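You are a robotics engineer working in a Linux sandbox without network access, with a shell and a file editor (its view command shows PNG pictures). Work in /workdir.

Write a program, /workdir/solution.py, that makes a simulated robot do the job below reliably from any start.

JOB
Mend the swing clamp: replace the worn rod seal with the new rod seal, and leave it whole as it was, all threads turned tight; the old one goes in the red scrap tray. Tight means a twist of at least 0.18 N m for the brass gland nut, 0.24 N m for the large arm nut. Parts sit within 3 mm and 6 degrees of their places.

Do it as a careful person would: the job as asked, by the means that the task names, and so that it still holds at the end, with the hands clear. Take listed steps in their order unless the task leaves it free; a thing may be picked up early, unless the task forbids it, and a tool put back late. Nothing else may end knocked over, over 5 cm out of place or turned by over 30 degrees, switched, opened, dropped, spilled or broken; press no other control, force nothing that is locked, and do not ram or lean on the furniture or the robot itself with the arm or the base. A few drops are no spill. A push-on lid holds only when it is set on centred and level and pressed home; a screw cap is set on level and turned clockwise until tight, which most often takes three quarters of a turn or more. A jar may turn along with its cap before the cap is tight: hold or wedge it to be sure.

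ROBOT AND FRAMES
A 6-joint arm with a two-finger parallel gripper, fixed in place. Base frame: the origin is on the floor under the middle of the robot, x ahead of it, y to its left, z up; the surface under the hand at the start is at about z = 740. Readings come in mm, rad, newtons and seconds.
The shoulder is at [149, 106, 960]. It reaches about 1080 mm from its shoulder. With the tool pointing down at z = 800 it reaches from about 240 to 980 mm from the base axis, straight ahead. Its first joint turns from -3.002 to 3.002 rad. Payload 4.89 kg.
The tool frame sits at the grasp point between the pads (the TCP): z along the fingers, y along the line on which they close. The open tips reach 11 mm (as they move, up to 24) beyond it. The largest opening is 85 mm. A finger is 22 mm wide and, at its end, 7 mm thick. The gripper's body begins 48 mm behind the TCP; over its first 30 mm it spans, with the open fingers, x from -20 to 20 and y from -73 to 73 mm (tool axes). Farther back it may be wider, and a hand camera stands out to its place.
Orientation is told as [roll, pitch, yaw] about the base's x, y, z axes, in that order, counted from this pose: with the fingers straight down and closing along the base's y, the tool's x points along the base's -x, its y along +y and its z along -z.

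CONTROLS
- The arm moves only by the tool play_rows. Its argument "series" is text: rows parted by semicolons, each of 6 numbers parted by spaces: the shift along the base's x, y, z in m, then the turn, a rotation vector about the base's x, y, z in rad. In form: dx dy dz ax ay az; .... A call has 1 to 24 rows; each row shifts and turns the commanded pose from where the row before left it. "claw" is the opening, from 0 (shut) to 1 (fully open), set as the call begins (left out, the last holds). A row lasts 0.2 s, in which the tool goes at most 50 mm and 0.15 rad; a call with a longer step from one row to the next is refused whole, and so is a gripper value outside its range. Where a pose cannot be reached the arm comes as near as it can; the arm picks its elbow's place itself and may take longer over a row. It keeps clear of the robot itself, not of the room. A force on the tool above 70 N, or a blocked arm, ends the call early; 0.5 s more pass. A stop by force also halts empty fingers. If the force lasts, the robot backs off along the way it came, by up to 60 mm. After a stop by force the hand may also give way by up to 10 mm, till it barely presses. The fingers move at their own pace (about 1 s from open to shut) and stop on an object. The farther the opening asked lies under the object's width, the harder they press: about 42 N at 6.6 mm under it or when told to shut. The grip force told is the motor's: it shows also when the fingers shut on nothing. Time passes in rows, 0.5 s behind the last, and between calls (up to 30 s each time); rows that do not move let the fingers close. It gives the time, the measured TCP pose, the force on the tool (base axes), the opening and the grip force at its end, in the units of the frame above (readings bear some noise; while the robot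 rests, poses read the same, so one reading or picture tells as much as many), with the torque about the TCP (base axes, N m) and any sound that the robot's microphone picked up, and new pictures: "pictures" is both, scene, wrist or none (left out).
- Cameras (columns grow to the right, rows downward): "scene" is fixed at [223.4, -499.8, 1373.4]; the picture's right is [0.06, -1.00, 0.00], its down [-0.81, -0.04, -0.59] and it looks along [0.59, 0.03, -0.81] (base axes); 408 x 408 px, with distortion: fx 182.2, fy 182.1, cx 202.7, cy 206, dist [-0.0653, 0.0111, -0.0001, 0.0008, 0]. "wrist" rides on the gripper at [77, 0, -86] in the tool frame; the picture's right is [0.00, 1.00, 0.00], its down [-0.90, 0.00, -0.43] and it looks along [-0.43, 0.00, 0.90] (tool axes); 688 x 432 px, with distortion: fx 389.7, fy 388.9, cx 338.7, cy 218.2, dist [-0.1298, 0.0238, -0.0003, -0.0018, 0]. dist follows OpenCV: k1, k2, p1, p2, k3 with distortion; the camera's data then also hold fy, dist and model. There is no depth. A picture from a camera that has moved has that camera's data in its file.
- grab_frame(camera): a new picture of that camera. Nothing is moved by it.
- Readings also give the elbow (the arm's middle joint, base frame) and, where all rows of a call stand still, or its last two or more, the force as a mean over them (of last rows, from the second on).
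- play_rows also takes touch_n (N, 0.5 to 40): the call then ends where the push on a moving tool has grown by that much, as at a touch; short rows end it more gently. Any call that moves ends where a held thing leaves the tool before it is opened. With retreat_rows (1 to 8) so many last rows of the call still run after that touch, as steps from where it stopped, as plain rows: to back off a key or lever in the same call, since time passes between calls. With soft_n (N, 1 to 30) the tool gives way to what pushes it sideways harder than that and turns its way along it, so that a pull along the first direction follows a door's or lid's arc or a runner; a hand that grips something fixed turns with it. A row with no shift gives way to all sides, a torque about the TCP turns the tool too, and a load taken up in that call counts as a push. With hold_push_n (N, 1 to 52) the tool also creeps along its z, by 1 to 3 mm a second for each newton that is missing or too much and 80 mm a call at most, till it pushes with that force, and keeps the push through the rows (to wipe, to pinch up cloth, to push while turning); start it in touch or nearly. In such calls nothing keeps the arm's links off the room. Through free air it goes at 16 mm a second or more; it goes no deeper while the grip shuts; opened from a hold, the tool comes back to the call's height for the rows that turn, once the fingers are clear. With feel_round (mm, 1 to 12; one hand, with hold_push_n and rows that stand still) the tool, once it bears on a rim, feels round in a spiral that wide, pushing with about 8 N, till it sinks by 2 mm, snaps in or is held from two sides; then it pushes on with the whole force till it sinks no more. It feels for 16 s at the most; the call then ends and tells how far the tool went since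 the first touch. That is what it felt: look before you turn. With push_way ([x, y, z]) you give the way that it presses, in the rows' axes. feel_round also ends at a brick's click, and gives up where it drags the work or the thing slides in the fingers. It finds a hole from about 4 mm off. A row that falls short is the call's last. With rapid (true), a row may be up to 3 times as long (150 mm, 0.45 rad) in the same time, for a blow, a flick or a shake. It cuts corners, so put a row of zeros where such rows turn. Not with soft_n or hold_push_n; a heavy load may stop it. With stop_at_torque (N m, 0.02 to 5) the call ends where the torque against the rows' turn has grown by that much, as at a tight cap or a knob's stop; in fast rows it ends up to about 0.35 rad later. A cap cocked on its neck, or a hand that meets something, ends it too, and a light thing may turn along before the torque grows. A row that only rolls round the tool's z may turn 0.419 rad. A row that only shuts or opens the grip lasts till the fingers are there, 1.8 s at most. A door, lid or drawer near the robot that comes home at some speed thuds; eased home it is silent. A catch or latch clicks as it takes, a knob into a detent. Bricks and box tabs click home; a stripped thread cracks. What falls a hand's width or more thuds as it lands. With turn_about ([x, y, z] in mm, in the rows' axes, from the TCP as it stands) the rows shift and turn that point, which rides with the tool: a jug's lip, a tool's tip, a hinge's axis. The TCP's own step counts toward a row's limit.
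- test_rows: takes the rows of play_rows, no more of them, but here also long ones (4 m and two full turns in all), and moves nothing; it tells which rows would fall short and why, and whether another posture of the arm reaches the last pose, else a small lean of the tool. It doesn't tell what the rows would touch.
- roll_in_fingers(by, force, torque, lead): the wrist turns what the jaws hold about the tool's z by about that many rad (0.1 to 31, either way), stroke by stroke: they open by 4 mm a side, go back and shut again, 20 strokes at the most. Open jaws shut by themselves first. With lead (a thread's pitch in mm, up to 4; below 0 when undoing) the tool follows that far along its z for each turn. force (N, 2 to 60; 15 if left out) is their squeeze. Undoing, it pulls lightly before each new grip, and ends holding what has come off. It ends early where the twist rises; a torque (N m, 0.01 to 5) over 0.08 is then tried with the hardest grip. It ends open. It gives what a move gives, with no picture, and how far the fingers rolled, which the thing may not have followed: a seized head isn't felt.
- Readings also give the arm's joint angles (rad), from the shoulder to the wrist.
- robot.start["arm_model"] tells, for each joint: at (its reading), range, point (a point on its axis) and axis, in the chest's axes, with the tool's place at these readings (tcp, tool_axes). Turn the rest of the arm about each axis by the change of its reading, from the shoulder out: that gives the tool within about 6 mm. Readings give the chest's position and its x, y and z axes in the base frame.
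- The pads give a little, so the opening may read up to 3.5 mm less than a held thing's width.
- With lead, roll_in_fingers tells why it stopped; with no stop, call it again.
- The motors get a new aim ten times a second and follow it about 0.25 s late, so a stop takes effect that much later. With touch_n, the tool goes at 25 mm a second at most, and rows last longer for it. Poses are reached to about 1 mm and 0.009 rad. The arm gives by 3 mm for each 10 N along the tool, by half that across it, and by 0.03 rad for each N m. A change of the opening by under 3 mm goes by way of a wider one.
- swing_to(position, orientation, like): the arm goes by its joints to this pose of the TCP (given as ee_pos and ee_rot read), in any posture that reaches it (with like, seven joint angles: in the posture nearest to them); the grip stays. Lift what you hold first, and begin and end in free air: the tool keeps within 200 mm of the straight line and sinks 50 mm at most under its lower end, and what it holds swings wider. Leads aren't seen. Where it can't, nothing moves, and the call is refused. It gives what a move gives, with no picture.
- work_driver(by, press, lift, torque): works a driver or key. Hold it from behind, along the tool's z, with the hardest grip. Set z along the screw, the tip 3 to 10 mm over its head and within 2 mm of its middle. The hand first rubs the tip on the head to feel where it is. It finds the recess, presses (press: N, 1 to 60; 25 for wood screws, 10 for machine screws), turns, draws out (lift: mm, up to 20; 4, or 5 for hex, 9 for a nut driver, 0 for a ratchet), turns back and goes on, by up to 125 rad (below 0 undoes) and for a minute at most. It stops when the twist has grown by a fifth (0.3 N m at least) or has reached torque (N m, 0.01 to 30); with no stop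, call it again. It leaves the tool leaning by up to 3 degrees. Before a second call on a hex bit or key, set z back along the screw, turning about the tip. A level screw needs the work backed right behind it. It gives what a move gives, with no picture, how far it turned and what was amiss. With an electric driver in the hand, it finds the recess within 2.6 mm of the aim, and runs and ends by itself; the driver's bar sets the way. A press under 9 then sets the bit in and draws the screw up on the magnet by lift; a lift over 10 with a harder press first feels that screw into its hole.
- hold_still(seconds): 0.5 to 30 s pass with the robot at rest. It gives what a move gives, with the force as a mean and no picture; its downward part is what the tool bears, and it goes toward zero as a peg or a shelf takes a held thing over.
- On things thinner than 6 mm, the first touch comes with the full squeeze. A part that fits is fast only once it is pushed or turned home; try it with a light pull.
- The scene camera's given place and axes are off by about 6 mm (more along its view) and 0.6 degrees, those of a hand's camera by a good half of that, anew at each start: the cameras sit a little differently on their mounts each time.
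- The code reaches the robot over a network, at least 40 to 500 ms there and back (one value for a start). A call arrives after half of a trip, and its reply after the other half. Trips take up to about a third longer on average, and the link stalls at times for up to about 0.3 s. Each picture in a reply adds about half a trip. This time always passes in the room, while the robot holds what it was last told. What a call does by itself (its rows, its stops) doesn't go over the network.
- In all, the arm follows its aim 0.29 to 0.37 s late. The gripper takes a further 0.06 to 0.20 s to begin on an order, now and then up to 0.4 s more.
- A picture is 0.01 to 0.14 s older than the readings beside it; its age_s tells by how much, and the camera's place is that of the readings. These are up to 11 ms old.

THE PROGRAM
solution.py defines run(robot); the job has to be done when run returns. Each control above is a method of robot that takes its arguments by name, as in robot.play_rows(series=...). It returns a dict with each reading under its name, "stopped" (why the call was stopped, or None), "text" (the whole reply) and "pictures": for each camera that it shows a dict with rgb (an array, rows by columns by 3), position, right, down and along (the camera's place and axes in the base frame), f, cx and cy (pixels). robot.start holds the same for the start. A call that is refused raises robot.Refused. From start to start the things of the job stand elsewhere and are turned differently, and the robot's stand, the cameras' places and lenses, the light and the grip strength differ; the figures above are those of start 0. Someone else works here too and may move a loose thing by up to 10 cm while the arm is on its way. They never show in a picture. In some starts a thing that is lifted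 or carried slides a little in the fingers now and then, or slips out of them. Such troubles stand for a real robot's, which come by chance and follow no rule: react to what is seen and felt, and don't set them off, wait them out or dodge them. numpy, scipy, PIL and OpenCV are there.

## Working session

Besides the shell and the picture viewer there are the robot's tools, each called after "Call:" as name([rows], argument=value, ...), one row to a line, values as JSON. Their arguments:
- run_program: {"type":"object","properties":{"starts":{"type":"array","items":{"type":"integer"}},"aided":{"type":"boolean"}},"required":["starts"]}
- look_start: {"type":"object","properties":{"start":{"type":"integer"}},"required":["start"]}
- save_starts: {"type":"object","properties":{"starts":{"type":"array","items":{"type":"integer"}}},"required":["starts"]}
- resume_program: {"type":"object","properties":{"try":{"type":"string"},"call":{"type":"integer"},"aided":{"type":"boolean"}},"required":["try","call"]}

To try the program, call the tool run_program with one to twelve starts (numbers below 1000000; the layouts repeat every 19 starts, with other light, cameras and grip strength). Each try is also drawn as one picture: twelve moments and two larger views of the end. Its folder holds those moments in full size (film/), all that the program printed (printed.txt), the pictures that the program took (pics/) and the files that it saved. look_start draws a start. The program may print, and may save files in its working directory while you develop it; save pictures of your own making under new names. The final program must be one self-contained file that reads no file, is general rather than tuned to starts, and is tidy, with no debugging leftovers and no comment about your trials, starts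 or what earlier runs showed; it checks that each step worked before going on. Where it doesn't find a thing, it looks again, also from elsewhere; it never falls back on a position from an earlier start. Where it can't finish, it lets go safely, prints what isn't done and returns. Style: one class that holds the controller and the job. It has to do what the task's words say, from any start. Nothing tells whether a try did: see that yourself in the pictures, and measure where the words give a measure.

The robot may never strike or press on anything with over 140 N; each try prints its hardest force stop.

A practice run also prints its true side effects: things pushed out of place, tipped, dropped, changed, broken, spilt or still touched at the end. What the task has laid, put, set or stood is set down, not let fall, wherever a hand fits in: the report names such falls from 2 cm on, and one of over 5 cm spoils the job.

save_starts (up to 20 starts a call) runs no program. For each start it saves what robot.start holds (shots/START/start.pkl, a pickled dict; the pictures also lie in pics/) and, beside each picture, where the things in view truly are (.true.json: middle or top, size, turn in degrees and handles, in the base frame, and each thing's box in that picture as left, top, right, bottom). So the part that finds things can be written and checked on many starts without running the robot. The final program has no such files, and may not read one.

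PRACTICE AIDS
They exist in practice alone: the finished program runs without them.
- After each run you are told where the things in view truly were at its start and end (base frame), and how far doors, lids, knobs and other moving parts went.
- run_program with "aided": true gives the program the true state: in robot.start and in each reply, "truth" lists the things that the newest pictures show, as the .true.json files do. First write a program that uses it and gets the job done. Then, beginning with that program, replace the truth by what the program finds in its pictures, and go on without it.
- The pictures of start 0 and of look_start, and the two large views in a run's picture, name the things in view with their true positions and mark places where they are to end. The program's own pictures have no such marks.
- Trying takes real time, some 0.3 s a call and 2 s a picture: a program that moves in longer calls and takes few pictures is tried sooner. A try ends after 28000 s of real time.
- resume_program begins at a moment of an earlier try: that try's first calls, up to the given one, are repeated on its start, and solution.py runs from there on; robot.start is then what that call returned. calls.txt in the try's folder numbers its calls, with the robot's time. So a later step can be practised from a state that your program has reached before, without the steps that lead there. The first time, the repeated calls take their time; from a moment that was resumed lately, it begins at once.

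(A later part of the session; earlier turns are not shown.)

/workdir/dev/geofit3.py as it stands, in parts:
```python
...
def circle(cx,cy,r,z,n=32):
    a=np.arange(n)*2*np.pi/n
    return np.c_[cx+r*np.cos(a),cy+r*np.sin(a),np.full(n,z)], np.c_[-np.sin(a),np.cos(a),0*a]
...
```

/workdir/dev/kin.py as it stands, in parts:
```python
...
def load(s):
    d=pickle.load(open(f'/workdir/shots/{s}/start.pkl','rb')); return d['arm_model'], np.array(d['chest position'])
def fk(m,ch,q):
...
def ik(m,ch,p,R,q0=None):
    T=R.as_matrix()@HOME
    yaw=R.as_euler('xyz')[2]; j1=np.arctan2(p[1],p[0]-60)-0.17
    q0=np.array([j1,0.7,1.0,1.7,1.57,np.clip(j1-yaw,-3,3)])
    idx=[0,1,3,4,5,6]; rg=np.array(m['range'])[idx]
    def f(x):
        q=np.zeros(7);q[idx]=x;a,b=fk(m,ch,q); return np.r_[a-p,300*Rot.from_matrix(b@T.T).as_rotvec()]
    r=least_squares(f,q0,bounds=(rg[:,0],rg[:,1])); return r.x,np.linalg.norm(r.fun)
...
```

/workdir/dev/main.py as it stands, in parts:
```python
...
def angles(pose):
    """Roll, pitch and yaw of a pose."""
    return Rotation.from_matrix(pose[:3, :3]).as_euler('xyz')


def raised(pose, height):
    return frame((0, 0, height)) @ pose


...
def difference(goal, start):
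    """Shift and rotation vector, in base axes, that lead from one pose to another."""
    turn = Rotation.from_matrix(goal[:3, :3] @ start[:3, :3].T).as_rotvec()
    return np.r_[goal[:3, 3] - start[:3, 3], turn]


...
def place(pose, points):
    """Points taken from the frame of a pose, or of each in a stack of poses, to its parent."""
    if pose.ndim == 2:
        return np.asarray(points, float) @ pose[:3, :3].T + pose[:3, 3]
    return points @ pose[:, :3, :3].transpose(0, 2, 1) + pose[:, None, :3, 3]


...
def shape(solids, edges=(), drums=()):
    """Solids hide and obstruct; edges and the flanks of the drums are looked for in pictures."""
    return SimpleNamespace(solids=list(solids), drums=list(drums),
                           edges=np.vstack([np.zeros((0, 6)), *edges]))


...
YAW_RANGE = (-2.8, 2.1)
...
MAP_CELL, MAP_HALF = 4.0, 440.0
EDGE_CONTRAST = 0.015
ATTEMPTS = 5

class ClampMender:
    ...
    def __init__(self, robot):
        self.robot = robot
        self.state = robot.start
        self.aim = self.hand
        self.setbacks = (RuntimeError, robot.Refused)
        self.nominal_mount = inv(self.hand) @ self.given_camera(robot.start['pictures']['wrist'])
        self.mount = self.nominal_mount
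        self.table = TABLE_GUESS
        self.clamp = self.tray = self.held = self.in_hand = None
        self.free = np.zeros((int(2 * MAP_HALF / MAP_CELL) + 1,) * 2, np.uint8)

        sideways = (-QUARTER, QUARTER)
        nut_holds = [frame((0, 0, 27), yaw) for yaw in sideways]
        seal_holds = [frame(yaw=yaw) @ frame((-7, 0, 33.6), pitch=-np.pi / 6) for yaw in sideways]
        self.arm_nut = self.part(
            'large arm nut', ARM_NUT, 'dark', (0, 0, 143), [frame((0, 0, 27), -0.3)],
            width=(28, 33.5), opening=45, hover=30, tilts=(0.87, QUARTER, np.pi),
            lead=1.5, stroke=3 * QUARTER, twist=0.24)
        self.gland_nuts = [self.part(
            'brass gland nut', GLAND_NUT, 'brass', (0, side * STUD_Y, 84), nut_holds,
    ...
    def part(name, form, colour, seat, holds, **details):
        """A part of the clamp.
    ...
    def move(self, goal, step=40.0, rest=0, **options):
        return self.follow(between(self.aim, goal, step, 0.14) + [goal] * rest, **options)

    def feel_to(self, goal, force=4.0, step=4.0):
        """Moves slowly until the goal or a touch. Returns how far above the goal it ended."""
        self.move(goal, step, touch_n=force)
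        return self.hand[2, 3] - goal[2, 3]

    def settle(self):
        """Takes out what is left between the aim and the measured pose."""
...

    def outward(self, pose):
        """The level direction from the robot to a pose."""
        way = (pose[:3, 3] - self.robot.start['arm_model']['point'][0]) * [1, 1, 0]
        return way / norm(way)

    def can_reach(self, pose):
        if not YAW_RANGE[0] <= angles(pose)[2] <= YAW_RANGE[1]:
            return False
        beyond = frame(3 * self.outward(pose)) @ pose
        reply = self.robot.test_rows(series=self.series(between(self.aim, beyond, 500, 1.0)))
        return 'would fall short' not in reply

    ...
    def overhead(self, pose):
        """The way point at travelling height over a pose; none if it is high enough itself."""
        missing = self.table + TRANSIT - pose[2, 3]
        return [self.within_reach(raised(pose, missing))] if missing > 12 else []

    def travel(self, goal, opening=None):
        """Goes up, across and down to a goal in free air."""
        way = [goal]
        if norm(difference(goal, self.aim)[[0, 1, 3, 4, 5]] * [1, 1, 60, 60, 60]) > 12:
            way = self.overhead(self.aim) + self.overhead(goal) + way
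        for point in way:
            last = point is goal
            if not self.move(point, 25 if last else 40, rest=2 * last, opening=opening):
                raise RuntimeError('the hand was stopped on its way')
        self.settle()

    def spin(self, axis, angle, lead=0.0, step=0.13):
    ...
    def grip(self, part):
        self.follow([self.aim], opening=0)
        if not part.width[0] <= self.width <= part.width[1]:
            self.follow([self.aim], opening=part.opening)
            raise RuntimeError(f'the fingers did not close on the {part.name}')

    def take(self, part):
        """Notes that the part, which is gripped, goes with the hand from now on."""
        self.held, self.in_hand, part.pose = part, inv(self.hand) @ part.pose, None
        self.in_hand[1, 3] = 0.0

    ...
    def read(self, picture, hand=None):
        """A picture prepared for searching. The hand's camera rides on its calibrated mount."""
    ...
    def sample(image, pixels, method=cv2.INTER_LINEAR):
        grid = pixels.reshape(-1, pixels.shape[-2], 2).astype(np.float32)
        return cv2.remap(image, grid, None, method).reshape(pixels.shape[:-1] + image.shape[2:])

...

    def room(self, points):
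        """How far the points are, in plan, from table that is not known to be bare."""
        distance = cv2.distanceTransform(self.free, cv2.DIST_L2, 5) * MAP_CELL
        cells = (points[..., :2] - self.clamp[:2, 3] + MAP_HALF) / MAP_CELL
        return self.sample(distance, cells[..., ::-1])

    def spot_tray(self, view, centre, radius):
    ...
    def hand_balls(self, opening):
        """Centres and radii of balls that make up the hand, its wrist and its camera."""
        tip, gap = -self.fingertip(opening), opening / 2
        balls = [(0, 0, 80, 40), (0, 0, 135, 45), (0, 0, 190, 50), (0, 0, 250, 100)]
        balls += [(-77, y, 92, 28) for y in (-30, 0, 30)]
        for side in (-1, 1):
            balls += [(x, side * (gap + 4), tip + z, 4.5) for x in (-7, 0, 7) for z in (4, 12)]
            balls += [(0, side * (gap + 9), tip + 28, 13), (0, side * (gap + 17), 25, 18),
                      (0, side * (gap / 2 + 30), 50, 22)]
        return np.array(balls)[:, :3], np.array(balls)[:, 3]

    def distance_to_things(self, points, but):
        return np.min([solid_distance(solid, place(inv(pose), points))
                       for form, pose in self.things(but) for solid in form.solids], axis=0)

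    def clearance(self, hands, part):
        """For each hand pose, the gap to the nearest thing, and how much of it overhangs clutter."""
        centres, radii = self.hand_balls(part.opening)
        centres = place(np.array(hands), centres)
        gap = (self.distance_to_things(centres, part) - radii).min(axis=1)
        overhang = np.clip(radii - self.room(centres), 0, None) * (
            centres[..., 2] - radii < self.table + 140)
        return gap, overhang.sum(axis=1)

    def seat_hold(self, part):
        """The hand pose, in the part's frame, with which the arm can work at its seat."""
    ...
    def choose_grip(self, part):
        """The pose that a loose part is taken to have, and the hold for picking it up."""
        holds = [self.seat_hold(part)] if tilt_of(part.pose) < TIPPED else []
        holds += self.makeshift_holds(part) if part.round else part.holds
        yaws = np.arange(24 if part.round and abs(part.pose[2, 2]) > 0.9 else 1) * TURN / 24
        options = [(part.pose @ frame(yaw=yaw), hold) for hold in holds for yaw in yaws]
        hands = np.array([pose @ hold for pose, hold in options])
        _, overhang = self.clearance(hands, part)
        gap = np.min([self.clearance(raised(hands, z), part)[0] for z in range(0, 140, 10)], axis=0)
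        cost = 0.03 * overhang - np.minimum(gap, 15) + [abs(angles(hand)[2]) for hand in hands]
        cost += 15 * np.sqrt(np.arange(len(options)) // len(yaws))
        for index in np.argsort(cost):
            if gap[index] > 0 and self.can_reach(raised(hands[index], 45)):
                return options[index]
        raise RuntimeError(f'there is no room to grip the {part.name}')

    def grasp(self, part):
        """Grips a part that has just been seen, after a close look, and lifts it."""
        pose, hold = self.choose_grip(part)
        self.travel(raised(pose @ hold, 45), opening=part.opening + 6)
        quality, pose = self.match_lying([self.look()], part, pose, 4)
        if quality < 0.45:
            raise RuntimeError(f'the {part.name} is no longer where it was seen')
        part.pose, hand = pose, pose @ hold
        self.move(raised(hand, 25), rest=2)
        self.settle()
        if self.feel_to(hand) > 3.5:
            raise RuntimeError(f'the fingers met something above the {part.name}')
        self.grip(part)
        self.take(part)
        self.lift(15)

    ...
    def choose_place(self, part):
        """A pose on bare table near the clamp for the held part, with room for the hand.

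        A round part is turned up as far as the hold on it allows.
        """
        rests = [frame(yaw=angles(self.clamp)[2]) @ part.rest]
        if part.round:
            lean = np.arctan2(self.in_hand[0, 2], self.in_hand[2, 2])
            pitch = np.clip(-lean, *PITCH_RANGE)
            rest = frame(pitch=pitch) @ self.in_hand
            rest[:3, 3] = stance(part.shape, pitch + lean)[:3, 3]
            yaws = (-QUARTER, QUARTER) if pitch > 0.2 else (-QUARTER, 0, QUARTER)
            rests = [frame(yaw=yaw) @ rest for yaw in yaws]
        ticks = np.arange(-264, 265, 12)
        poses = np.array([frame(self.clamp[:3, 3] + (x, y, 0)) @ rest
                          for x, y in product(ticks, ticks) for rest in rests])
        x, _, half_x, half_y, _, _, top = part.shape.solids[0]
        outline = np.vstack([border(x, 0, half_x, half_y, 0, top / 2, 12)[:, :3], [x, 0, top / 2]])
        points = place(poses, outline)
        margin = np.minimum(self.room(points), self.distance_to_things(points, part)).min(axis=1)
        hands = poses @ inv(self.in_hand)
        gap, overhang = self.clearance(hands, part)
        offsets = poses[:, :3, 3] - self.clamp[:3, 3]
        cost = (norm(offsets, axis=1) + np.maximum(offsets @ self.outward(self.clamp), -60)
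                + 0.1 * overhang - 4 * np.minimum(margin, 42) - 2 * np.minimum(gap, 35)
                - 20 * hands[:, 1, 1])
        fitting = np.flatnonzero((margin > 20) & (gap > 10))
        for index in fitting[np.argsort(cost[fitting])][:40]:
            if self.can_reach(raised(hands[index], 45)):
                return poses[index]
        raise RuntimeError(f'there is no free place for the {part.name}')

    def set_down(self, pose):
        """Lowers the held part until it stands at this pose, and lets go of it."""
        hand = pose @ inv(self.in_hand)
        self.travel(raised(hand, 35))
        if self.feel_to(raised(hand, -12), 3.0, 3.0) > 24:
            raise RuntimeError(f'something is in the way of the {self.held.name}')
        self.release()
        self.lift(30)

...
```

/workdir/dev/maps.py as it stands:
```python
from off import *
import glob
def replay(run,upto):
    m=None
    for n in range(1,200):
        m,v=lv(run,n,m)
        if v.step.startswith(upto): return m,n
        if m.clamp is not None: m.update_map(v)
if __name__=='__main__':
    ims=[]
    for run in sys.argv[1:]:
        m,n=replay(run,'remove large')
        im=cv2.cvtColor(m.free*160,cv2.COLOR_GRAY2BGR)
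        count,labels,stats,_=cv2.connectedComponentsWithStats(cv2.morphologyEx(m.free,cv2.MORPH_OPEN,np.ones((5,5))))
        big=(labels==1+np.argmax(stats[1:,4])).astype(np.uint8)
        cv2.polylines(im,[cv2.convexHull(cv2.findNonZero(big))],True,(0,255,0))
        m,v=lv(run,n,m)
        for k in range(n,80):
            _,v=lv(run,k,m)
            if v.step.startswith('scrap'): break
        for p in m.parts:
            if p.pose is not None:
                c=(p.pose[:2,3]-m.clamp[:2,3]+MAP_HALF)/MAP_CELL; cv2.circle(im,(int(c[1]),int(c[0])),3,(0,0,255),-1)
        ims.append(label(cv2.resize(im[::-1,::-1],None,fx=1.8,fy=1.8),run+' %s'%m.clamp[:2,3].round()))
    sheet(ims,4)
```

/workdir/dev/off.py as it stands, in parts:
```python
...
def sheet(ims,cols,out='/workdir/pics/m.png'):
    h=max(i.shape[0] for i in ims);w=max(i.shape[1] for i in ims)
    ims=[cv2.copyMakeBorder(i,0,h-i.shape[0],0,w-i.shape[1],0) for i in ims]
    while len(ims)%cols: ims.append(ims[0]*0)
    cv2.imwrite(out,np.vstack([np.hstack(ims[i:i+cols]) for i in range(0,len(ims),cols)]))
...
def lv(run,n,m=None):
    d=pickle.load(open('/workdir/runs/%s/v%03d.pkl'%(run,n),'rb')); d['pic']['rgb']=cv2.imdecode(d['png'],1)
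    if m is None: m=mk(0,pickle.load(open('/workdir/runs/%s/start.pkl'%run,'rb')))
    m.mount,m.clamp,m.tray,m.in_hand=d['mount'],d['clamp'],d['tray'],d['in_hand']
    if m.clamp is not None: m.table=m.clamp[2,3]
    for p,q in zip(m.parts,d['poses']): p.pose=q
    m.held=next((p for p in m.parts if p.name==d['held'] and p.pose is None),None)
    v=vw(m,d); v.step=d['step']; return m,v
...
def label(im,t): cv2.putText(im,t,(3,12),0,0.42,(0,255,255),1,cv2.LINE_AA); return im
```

View /workdir/pics/m.png

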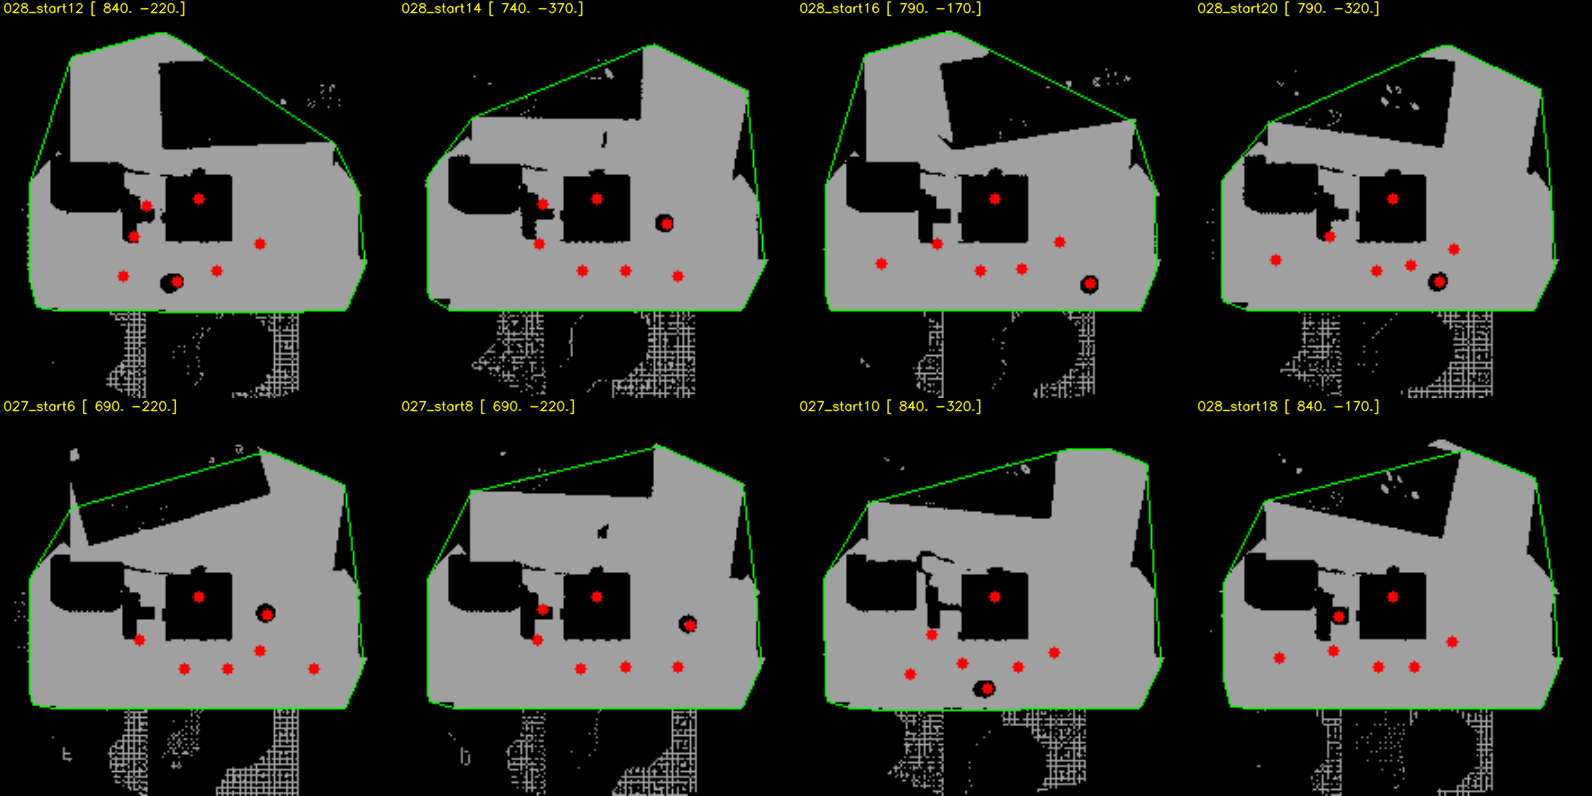

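```bash
cd /workdir/dev; python3 - <<'EOF'
s=open('main.py').read()
def rep(a,b):
    global s
    assert s.count(a)==1,a
    s=s.replace(a,b)
rep('ATTEMPTS = 5','ATTEMPTS = 8')
rep('''        self.free = np.zeros((int(2 * MAP_HALF / MAP_CELL) + 1,) * 2, np.uint8)
''','''        self.free = np.zeros((int(2 * MAP_HALF / MAP_CELL) + 1,) * 2, np.uint8)
        self.blocked = []
''')
rep('''    def outward(self, pose):
        """The level direction from the robot to a pose."""
        way = (pose[:3, 3] - self.robot.start['arm_model']['point'][0]) * [1, 1, 0]
        return way / norm(way)
''','''    def from_shoulder(self, pose):
        """The level way from the robot's shoulder to a pose."""
        return (pose[..., :3, 3] - self.robot.start['arm_model']['point'][0]) * [1, 1, 0]

    def outward(self, pose):
        return self.from_shoulder(pose) / norm(self.from_shoulder(pose))
''')
rep('''    def travel(self, goal, opening=None):
        """Goes up, across and down to a goal in free air."""
        way = [goal]
        if norm(difference(goal, self.aim)[[0, 1, 3, 4, 5]] * [1, 1, 60, 60, 60]) > 12:
            way = self.overhead(self.aim) + self.overhead(goal) + way
        for point in way:
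            last = point is goal
            if not self.move(point, 25 if last else 40, rest=2 * last, opening=opening):
                raise RuntimeError('the hand was stopped on its way')
        self.settle()
''','''    def travel(self, goal, opening=None, wary=False):
        """Goes up, across and down to a goal in free air; if wary, it feels its way down."""
        way = []
        if norm(difference(goal, self.aim)[[0, 1, 3, 4, 5]] * [1, 1, 60, 60, 60]) > 12:
            way = self.overhead(self.aim) + self.overhead(goal)
        descent = dict(step=5, touch_n=8) if wary else dict(step=25)
        if not (all(self.move(point, opening=opening) for point in way)
                and self.move(goal, rest=2, opening=opening, **descent)):
            raise RuntimeError('the hand was stopped on its way')
        self.settle()
''')
rep('''    def room(self, points):
        """How far the points are, in plan, from table that is not known to be bare."""
        distance = cv2.distanceTransform(self.free, cv2.DIST_L2, 5) * MAP_CELL
        cells = (points[..., :2] - self.clamp[:2, 3] + MAP_HALF) / MAP_CELL
        return self.sample(distance, cells[..., ::-1])
''','''    def depth_in(self, region, points):
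        """How far the points are, in plan, inside a region of the map."""
        distance = cv2.distanceTransform(region, cv2.DIST_L2, 5) * MAP_CELL
        cells = (points[..., :2] - self.clamp[:2, 3] + MAP_HALF) / MAP_CELL
        return self.sample(distance, cells[..., ::-1])

    def table_top(self):
        """The region of the map that the largest stretch of bare table spans."""
        bare = cv2.morphologyEx(self.free, cv2.MORPH_OPEN, np.ones((5, 5), np.uint8))
        outlines, _ = cv2.findContours(bare, cv2.RETR_EXTERNAL, cv2.CHAIN_APPROX_SIMPLE)
        if outlines:
            hull = cv2.convexHull(max(outlines, key=cv2.contourArea))
            bare = cv2.fillConvexPoly(np.zeros_like(bare), hull, 1)
        return bare
''')
rep('''                      (0, side * (gap / 2 + 30), 50, 22)]''','''                      (0, side * (gap / 2 + 32), 48, 22), (0, side * (gap / 2 + 35), 66, 24)]''')
rep('''        """For each hand pose, the gap to the nearest thing, and how much of it overhangs clutter."""''',
'''        """For each hand pose, its gap to the nearest thing and how much it overhangs clutter."""''')
rep("radii - self.room(centres), 0, None)","radii - self.depth_in(self.free, centres), 0, None)")
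rep('''        cost = 0.03 * overhang - np.minimum(gap, 15) + [abs(angles(hand)[2]) for hand in hands]
        cost += 15 * np.sqrt(np.arange(len(options)) // len(yaws))
''','''        cost = 0.03 * overhang - np.minimum(gap, 15) - 4 * np.minimum(gap, 5)
        cost += [abs(angles(hand)[2]) for hand in hands]
        cost += 15 * np.sqrt(np.arange(len(options)) // len(yaws))
        for hand in self.blocked:
            cost += 50 * (norm(((hands - hand) @ self.mount)[:, :3, 3], axis=1) < 30)
''')
rep('''        pose, hold = self.choose_grip(part)
        self.travel(raised(pose @ hold, 45), opening=part.opening + 6)
''','''        pose, hold = self.choose_grip(part)
        self.blocked.append(pose @ hold)
        self.travel(raised(pose @ hold, 45), opening=part.opening + 6, wary=part.fallen)
''')
rep('''        self.move(raised(hand, 25), rest=2)
        self.settle()
        if self.feel_to(hand) > 3.5:
            raise RuntimeError(f'the fingers met something above the {part.name}')
        self.grip(part)
        self.take(part)
''','''        self.travel(raised(hand, 25), wary=part.fallen)
        if self.feel_to(hand) > 3.5:
            raise RuntimeError(f'the fingers met something above the {part.name}')
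        self.grip(part)
        self.blocked.clear()
        self.take(part)
''')
rep('''        margin = np.minimum(self.room(points), self.distance_to_things(points, part)).min(axis=1)
''','''        margin = np.minimum(self.depth_in(self.free, points),
                            self.distance_to_things(points, part)).min(axis=1)
        inland = self.depth_in(self.table_top(), points).min(axis=1)
''')
rep('''                - 20 * hands[:, 1, 1])
        fitting = np.flatnonzero((margin > 20) & (gap > 10))
        for index in fitting[np.argsort(cost[fitting])][:40]:
            if self.can_reach(raised(hands[index], 45)):
                return poses[index]
''','''                - 20 * hands[:, 1, 1] - 2.5 * part.round * np.minimum(inland, 165))
        stretch, reach = norm(self.from_shoulder(hands), axis=1), np.inf
        for index in np.argsort(cost):
            if margin[index] > 20 and gap[index] > 10 and stretch[index] < reach:
                if self.can_reach(raised(hands[index], 120)):
                    return poses[index]
                reach = stretch[index] - 10
''')
rep('''        A round part is turned up as far as the hold on it allows.
''','''        A round part is kept away from the table's edge, and turned up as far as its hold allows.
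''')
rep('''        self.travel(raised(hand, 35))
''','''        self.travel(raised(hand, 35), wary=self.held.fallen)
''')
open('main.py','w').write(s)
EOF
cat > parks.py <<'EOF'
from maps import *
import kin
ims=[]
for run in sys.argv[1:]:
    m,n=replay(run,'remove large')
    st=m.robot.start; ch=np.array(st['chest position']); calls=[0]
    def can(p):
        calls[0]+=1
        if not YAW_RANGE[0]<=angles(p)[2]<=YAW_RANGE[1]: return False
        return kin.ik(st['arm_model'],ch,p[:3,3]+3*m.outward(p),Rotation.from_matrix(p[:3,:3]))[1]<0.5
    m.can_reach=can
    m,v=lv(run,n,m); im=cv2.resize(cv2.cvtColor(m.free*160,cv2.COLOR_GRAY2BGR),None,fx=2,fy=2)
    px=lambda P:np.round(((P[...,:2]-m.clamp[:2,3]+MAP_HALF)/MAP_CELL*2)[...,::-1]).astype(np.int32)
    out=[]
    for p in m.stack[::-1]:
        m.in_hand=inv(m.seat_hold(p)); p.pose=None; calls[0]=0
        p.pose=m.choose_place(p); x,_,hx,hy=p.shape.solids[0][:4]; h=p.pose@inv(m.in_hand)
        col={'dark':(60,60,60),'brass':(0,160,255),'yellow':(0,255,255),'steel':(255,255,255)}[p.colour]
        if p.round: cv2.circle(im,tuple(int(a) for a in px(p.pose[:3,3])),int(hx/2),col,-1)
        else: cv2.fillConvexPoly(im,px(place(p.pose,[(x+a*hx,b*hy,0) for a,b in ((1,1),(1,-1),(-1,-1),(-1,1))])),col)
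        cv2.line(im,tuple(int(a) for a in px(h[:3,3])),tuple(int(a) for a in px((h@m.mount)[:3,3])),(255,0,0))
        out.append('%s g%d c%d'%((p.pose-m.clamp)[:2,3].round(),m.clearance([h],p)[0][0],calls[0]))
    print(run,*out)
    ims.append(label(np.ascontiguousarray(im[::-1,::-1][60:-60,20:-20]),run+' %s'%m.clamp[:2,3].round()))
sheet(ims,4)
EOF
python3 parks.py $(cd ../runs; ls -d 028_* 027_* 023_*)
```

```text
023_start3 [ -24. -132.] g36 c1 [-120. -132.] g52 c1 [ -72. -120.] g16 c1 [-84. 216.] g34 c1 [-180.    0.] g35 c1
023_start4 [ -72. -144.] g31 c1 [-132.   36.] g40 c1 [   0. -156.] g29 c1 [-84. 216.] g37 c1 [-180.  156.] g34 c1
027_start10 [ -60. -144.] g31 c1 [-120.  132.] g55 c1 [-84. 204.] g29 c1 [   0. -120.] g15 c3 [-180. -108.] g35 c1
027_start11 [ -60. -144.] g31 c1 [-132. -120.] g62 c1 [-84. 108.] g21 c1 [-84. 216.] g40 c1 [-180.    0.] g35 c1
027_start6 [-120. -144.] g39 c1 [-144.    0.] g44 c1 [-84. 216.] g40 c1 [-84. 108.] g21 c1 [-168.  120.] g38 c1
027_start7 [ -96. -192.] g36 c1 [-132. -120.] g49 c1 [-84. 216.] g40 c1 [  36. -132.] g23 c1 [-180.    0.] g34 c1
027_start8 [ -72. -132.] g44 c1 [-132.  -24.] g36 c1 [  12. -132.] g28 c1 [-84. 216.] g40 c1 [-168.   96.] g55 c1
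027_start9 [ -72. -144.] g28 c1 [-144.    0.] g44 c1 [  12. -132.] g29 c1 [-84. 216.] g40 c1 [-168.  120.] g48 c1
028_start12 [ -72. -144.] g31 c1 [-132. -108.] g60 c1 [   0. -156.] g29 c1 [-84. 216.] g40 c1 [-180.  192.] g30 c1
028_start13 [ -48. -156.] g35 c1 [-144.    0.] g44 c1 [-84. 216.] g37 c1 [ -60. -108.] g21 c1 [-168.  120.] g48 c1
028_start14 [-96. 216.] g51 c1 [-132. -120.] g62 c1 [  24. -132.] g28 c1 [-144.   48.] g35 c1 [-180.  168.] g18 c1
028_start15 [ -60. -144.] g31 c1 [-132. -120.] g62 c1 [-84. 216.] g30 c1 [  24. -132.] g29 c1 [-180.    0.] g35 c1
028_start16 [ -60. -144.] g31 c1 [-132. -120.] g35 c1 [  12. -156.] g29 c1 [-84. 216.] g40 c1 [-180.    0.] g35 c1
028_start17 [ -60. -144.] g31 c1 [-132. -120.] g62 c1 [  24. -132.] g29 c1 [-96. 228.] g36 c1 [-180.   12.] g35 c1
028_start18 [ -60. -144.] g31 c1 [-132. -120.] g61 c1 [  12. -156.] g29 c1 [-84. 216.] g43 c1 [-180.   12.] g35 c1
028_start20 [ -60. -144.] g31 c1 [-144.    0.] g40 c1 [-84. 216.] g40 c1 [  24. -132.] g29 c1 [-168.  120.] g48 c1
```

View /workdir/pics/m.png

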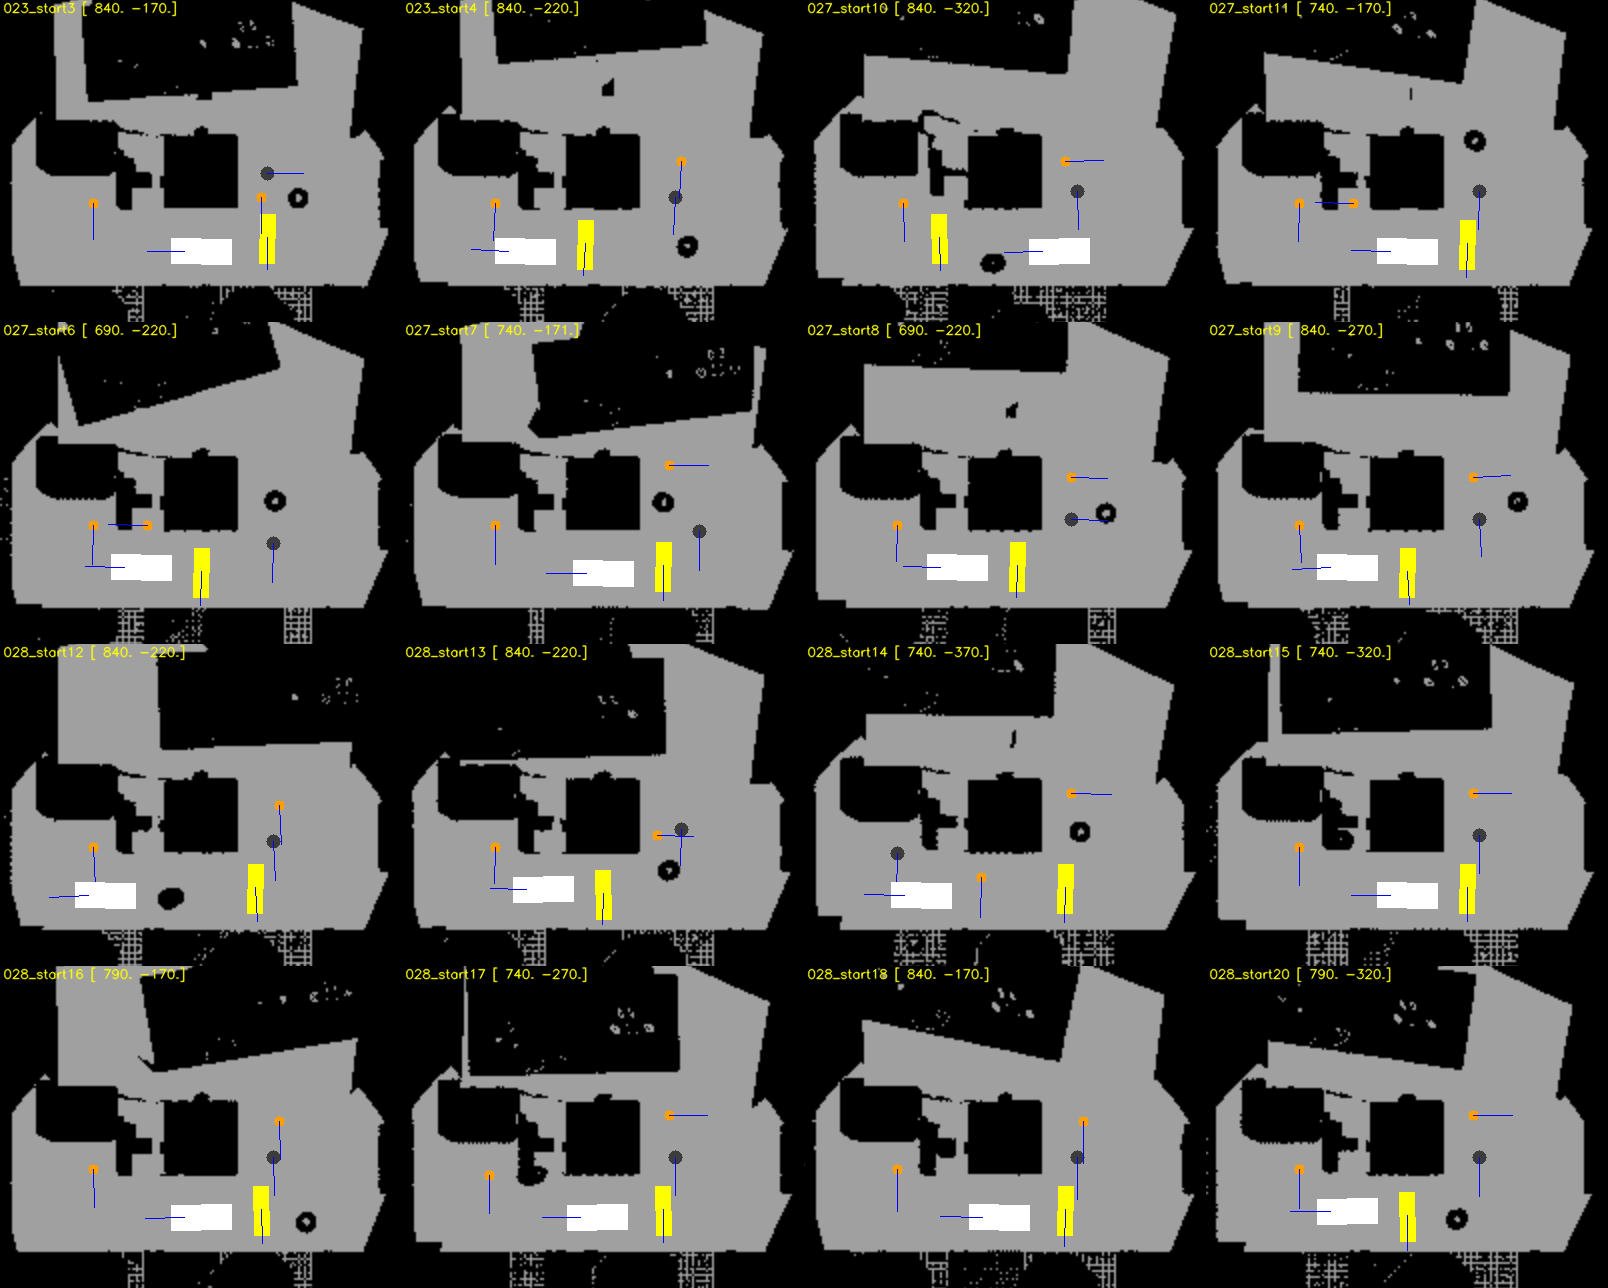

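```bash
cd /workdir/dev; python3 - <<'EOF'
s=open('main.py').read()
a=s.index("        cost = (norm(offsets, axis=1)"); b=s.index("        stretch, reach =")
s=s[:a]+'''        cost = (0.6 * (norm(offsets, axis=1) + np.maximum(offsets @ self.outward(self.clamp), -60))
                + 0.1 * overhang - 4 * np.minimum(margin, 45) - 2 * np.minimum(gap, 35)
                - 20 * hands[:, 1, 1] - (0.5 + 1.2 * part.round) * np.minimum(inland, 155))
'''+s[b:]
open('main.py','w').write(s)
EOF
python3 parks.py $(cd ../runs; ls -d 028_* 027_* 023_*)
```

```text
023_start3 [   0. -144.] g39 c1 [-96. 228.] g74 c1 [ -84. -120.] g32 c1 [-156.  -24.] g36 c2 [-168.   96.] g55 c1
023_start4 [ -72. -144.] g31 c1 [-96. 228.] g77 c1 [   0. -168.] g41 c1 [ -96. -216.] g35 c3 [-168.   72.] g38 c1
027_start10 [ -72. -144.] g31 c1 [-96. 204.] g79 c1 [-120.  132.] g44 c3 [-144. -108.] g40 c3 [-156. -228.] g35 c1
027_start11 [ -72. -144.] g31 c1 [-96. 240.] g79 c1 [-108. -216.] g30 c1 [ -24. -204.] g31 c1 [-168.   72.] g38 c1
027_start6 [-120. -156.] g47 c1 [-96. 228.] g79 c1 [  48. -132.] g33 c1 [-144.  108.] g40 c1 [-180.  -12.] g30 c1
027_start7 [ -96. -192.] g36 c1 [-96. 228.] g79 c1 [  24. -168.] g38 c1 [-132. -120.] g30 c1 [-168.   72.] g38 c1
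027_start8 [ -84. -132.] g42 c1 [-96. 228.] g79 c1 [  12. -132.] g35 c1 [-144.  108.] g40 c1 [-180.  -72.] g35 c1
027_start9 [ -72. -144.] g28 c1 [-96. 228.] g79 c1 [  24. -132.] g36 c1 [-156.  -24.] g36 c2 [-168.   96.] g55 c1
028_start12 [ -72. -144.] g31 c1 [-96. 228.] g79 c1 [   0. -168.] g41 c1 [-108. -216.] g30 c1 [-180.  -72.] g35 c1
028_start13 [ -48. -156.] g35 c1 [-96. 228.] g77 c1 [  24. -168.] g41 c1 [ -96. -216.] g31 c1 [-168.   72.] g39 c1
028_start14 [-96. 228.] g51 c1 [-132. -120.] g62 c1 [  36. -132.] g37 c1 [-144.  120.] g44 c1 [-180.    0.] g35 c1
028_start15 [ -72. -144.] g31 c1 [-96. 228.] g53 c1 [   0. -168.] g41 c1 [  72. -144.] g36 c1 [-168.   60.] g32 c1
028_start16 [ -72. -144.] g31 c1 [-96. 228.] g79 c1 [   0. -168.] g41 c1 [-108. -216.] g30 c1 [-168.   72.] g38 c1
028_start17 [ -72. -144.] g31 c1 [-96. 240.] g47 c1 [   0. -168.] g41 c1 [-144. -108.] g40 c1 [-168.   12.] g27 c1
028_start18 [ -72. -144.] g31 c1 [-108. -216.] g48 c1 [   0. -168.] g41 c1 [-96. 228.] g54 c1 [-168.   72.] g38 c1
028_start20 [ -72. -144.] g31 c1 [-96. 228.] g79 c1 [   0. -168.] g41 c1 [-144.  120.] g44 c1 [-180.   12.] g35 c1
```

View /workdir/pics/m.png

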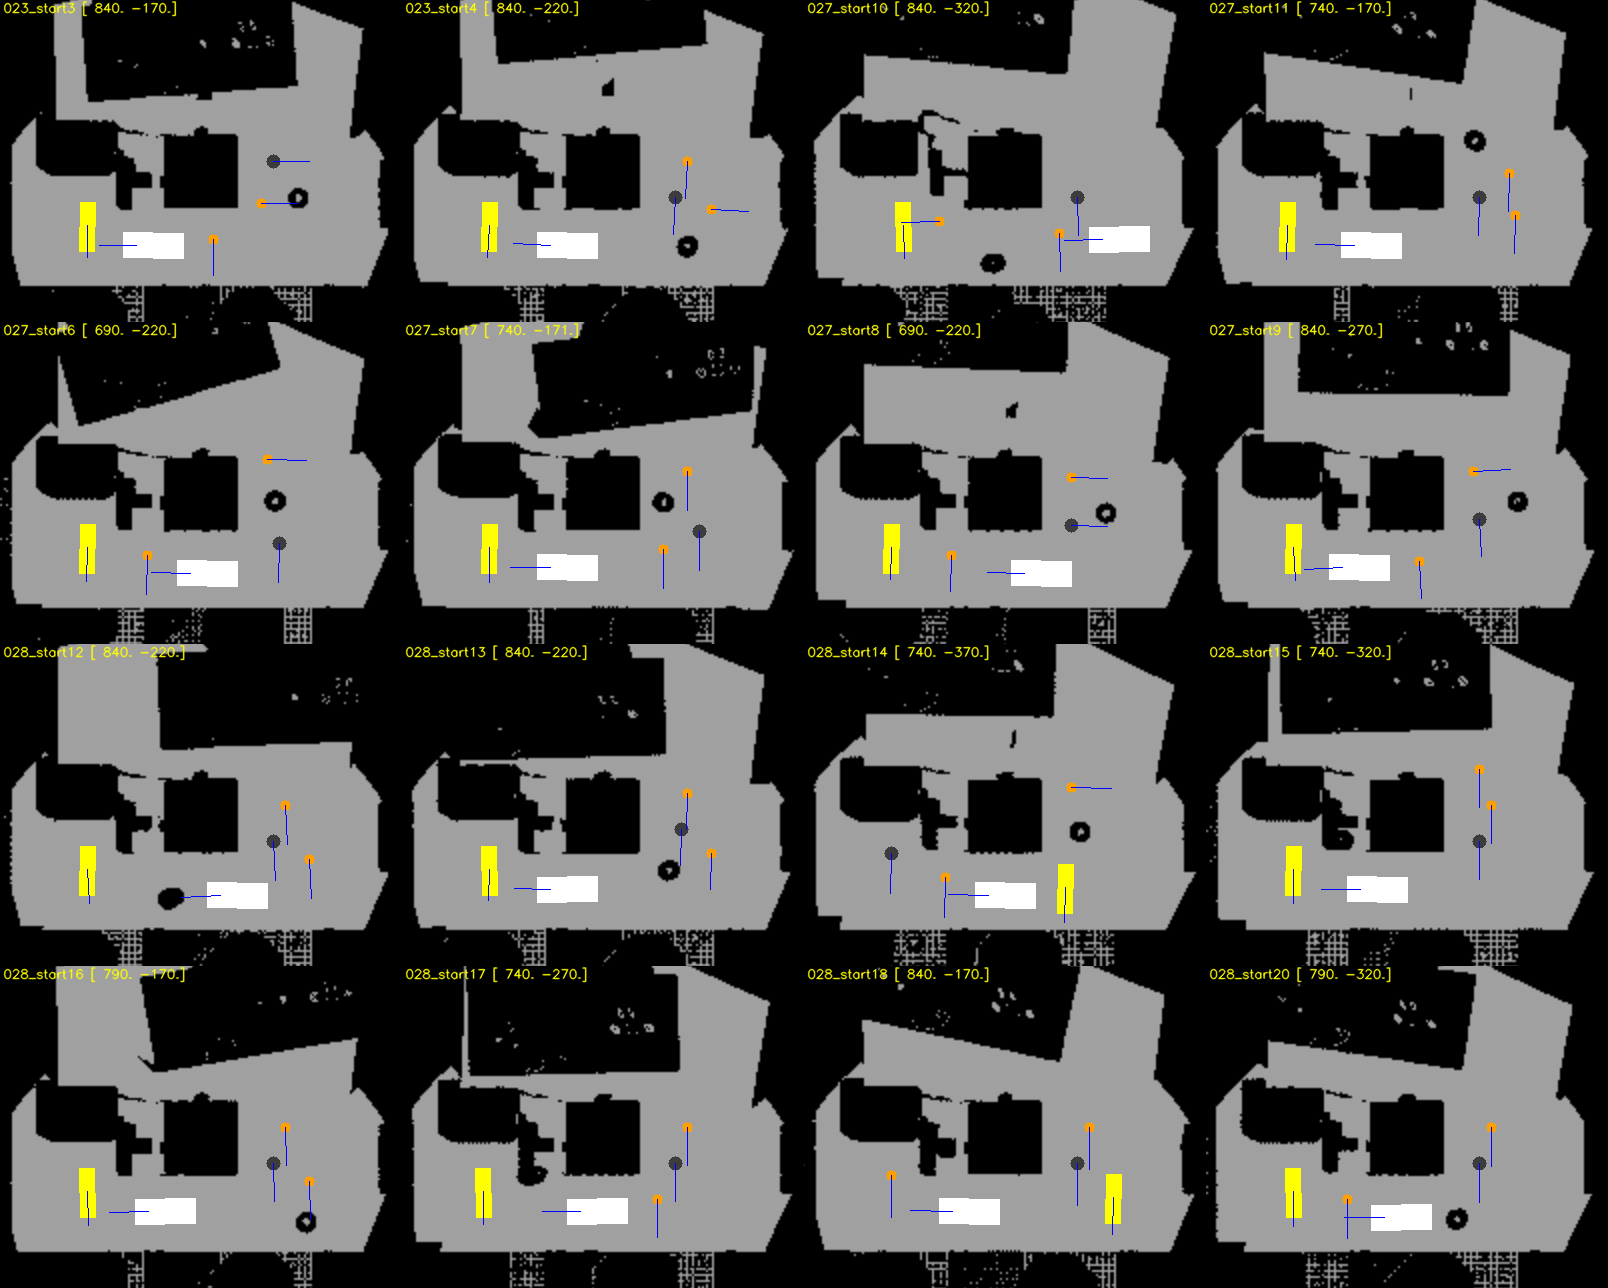

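```bash
cd /workdir/dev; python3 - <<'EOF'
s=open('main.py').read()
a=s.index("        cost = (0.6 * (norm(offsets, axis=1)"); b=s.index("        stretch, reach =")
s=s[:a]+'''        cost = (0.6 * norm(offsets, axis=1) + np.maximum(offsets @ self.outward(self.clamp), -30)
                + 0.15 * overhang - 4 * np.minimum(margin, 42) - 2 * np.minimum(gap, 35)
                - 20 * hands[:, 1, 1] - 1.7 * part.round * np.minimum(inland, 155))
'''+s[b:]
open('main.py','w').write(s)
EOF
python3 parks.py $(cd ../runs; ls -d 028_* 027_* 023_*)
```

```text
023_start3 [ -24. -132.] g36 c1 [-120. -132.] g52 c1 [-84. 216.] g34 c1 [  48. -156.] g38 c1 [-180.    0.] g35 c1
023_start4 [ -72. -144.] g31 c1 [-96. 228.] g77 c1 [   0. -168.] g41 c1 [ -96. -216.] g35 c1 [-180.   12.] g35 c1
027_start10 [ -72. -144.] g31 c1 [-120.  132.] g55 c1 [-84. 216.] g38 c1 [-108. -216.] g30 c2 [-180. -108.] g35 c1
027_start11 [ -72. -156.] g41 c1 [-132. -120.] g62 c1 [-96. 228.] g51 c1 [ -60. -108.] g20 c1 [-180.    0.] g35 c1
027_start6 [-108. -180.] g39 c1 [-96. 228.] g79 c1 [-144.  108.] g40 c1 [ -96. -120.] g10 c1 [-180.  -72.] g35 c1
027_start7 [ -84. -204.] g34 c1 [-120. -132.] g49 c1 [-84. 228.] g40 c1 [  24. -168.] g38 c1 [-180.   12.] g35 c1
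027_start8 [ -84. -132.] g42 c1 [-96. 228.] g79 c1 [  12. -132.] g35 c1 [-144.  108.] g40 c1 [-180.  -72.] g35 c1
027_start9 [ -72. -144.] g28 c1 [-120. -216.] g58 c1 [-84. 216.] g40 c1 [  12. -132.] g29 c1 [-180.    0.] g35 c1
028_start12 [ -72. -144.] g31 c1 [ -96. -216.] g40 c1 [-84. 228.] g40 c1 [   0. -168.] g41 c1 [-180.  -96.] g35 c1
028_start13 [ -48. -156.] g35 c1 [-96. 228.] g77 c1 [ -96. -216.] g31 c1 [  24. -156.] g30 c1 [-180.   12.] g35 c1
028_start14 [-96. 228.] g51 c1 [-132. -120.] g62 c1 [-144.  108.] g40 c1 [-156.  -24.] g36 c1 [-168. -240.] g53 c1
028_start15 [ -72. -144.] g31 c1 [-96. 228.] g53 c1 [   0. -156.] g29 c1 [-144. -108.] g40 c1 [-180.   12.] g35 c1
028_start16 [ -72. -156.] g41 c1 [-132. -120.] g35 c1 [   0. -168.] g41 c1 [-84. 228.] g40 c1 [-180.    0.] g35 c1
028_start17 [ -72. -144.] g31 c1 [-120. -216.] g58 c1 [-96. 228.] g36 c1 [   0. -156.] g29 c1 [-180.   12.] g35 c1
028_start18 [ -60. -144.] g31 c1 [-132. -120.] g61 c1 [-84. 228.] g43 c1 [ -96. -216.] g30 c1 [-180.   12.] g35 c1
028_start20 [ -72. -144.] g31 c1 [-96. 228.] g79 c1 [   0. -156.] g29 c1 [-120. -204.] g31 c1 [-180.   24.] g35 c1
```

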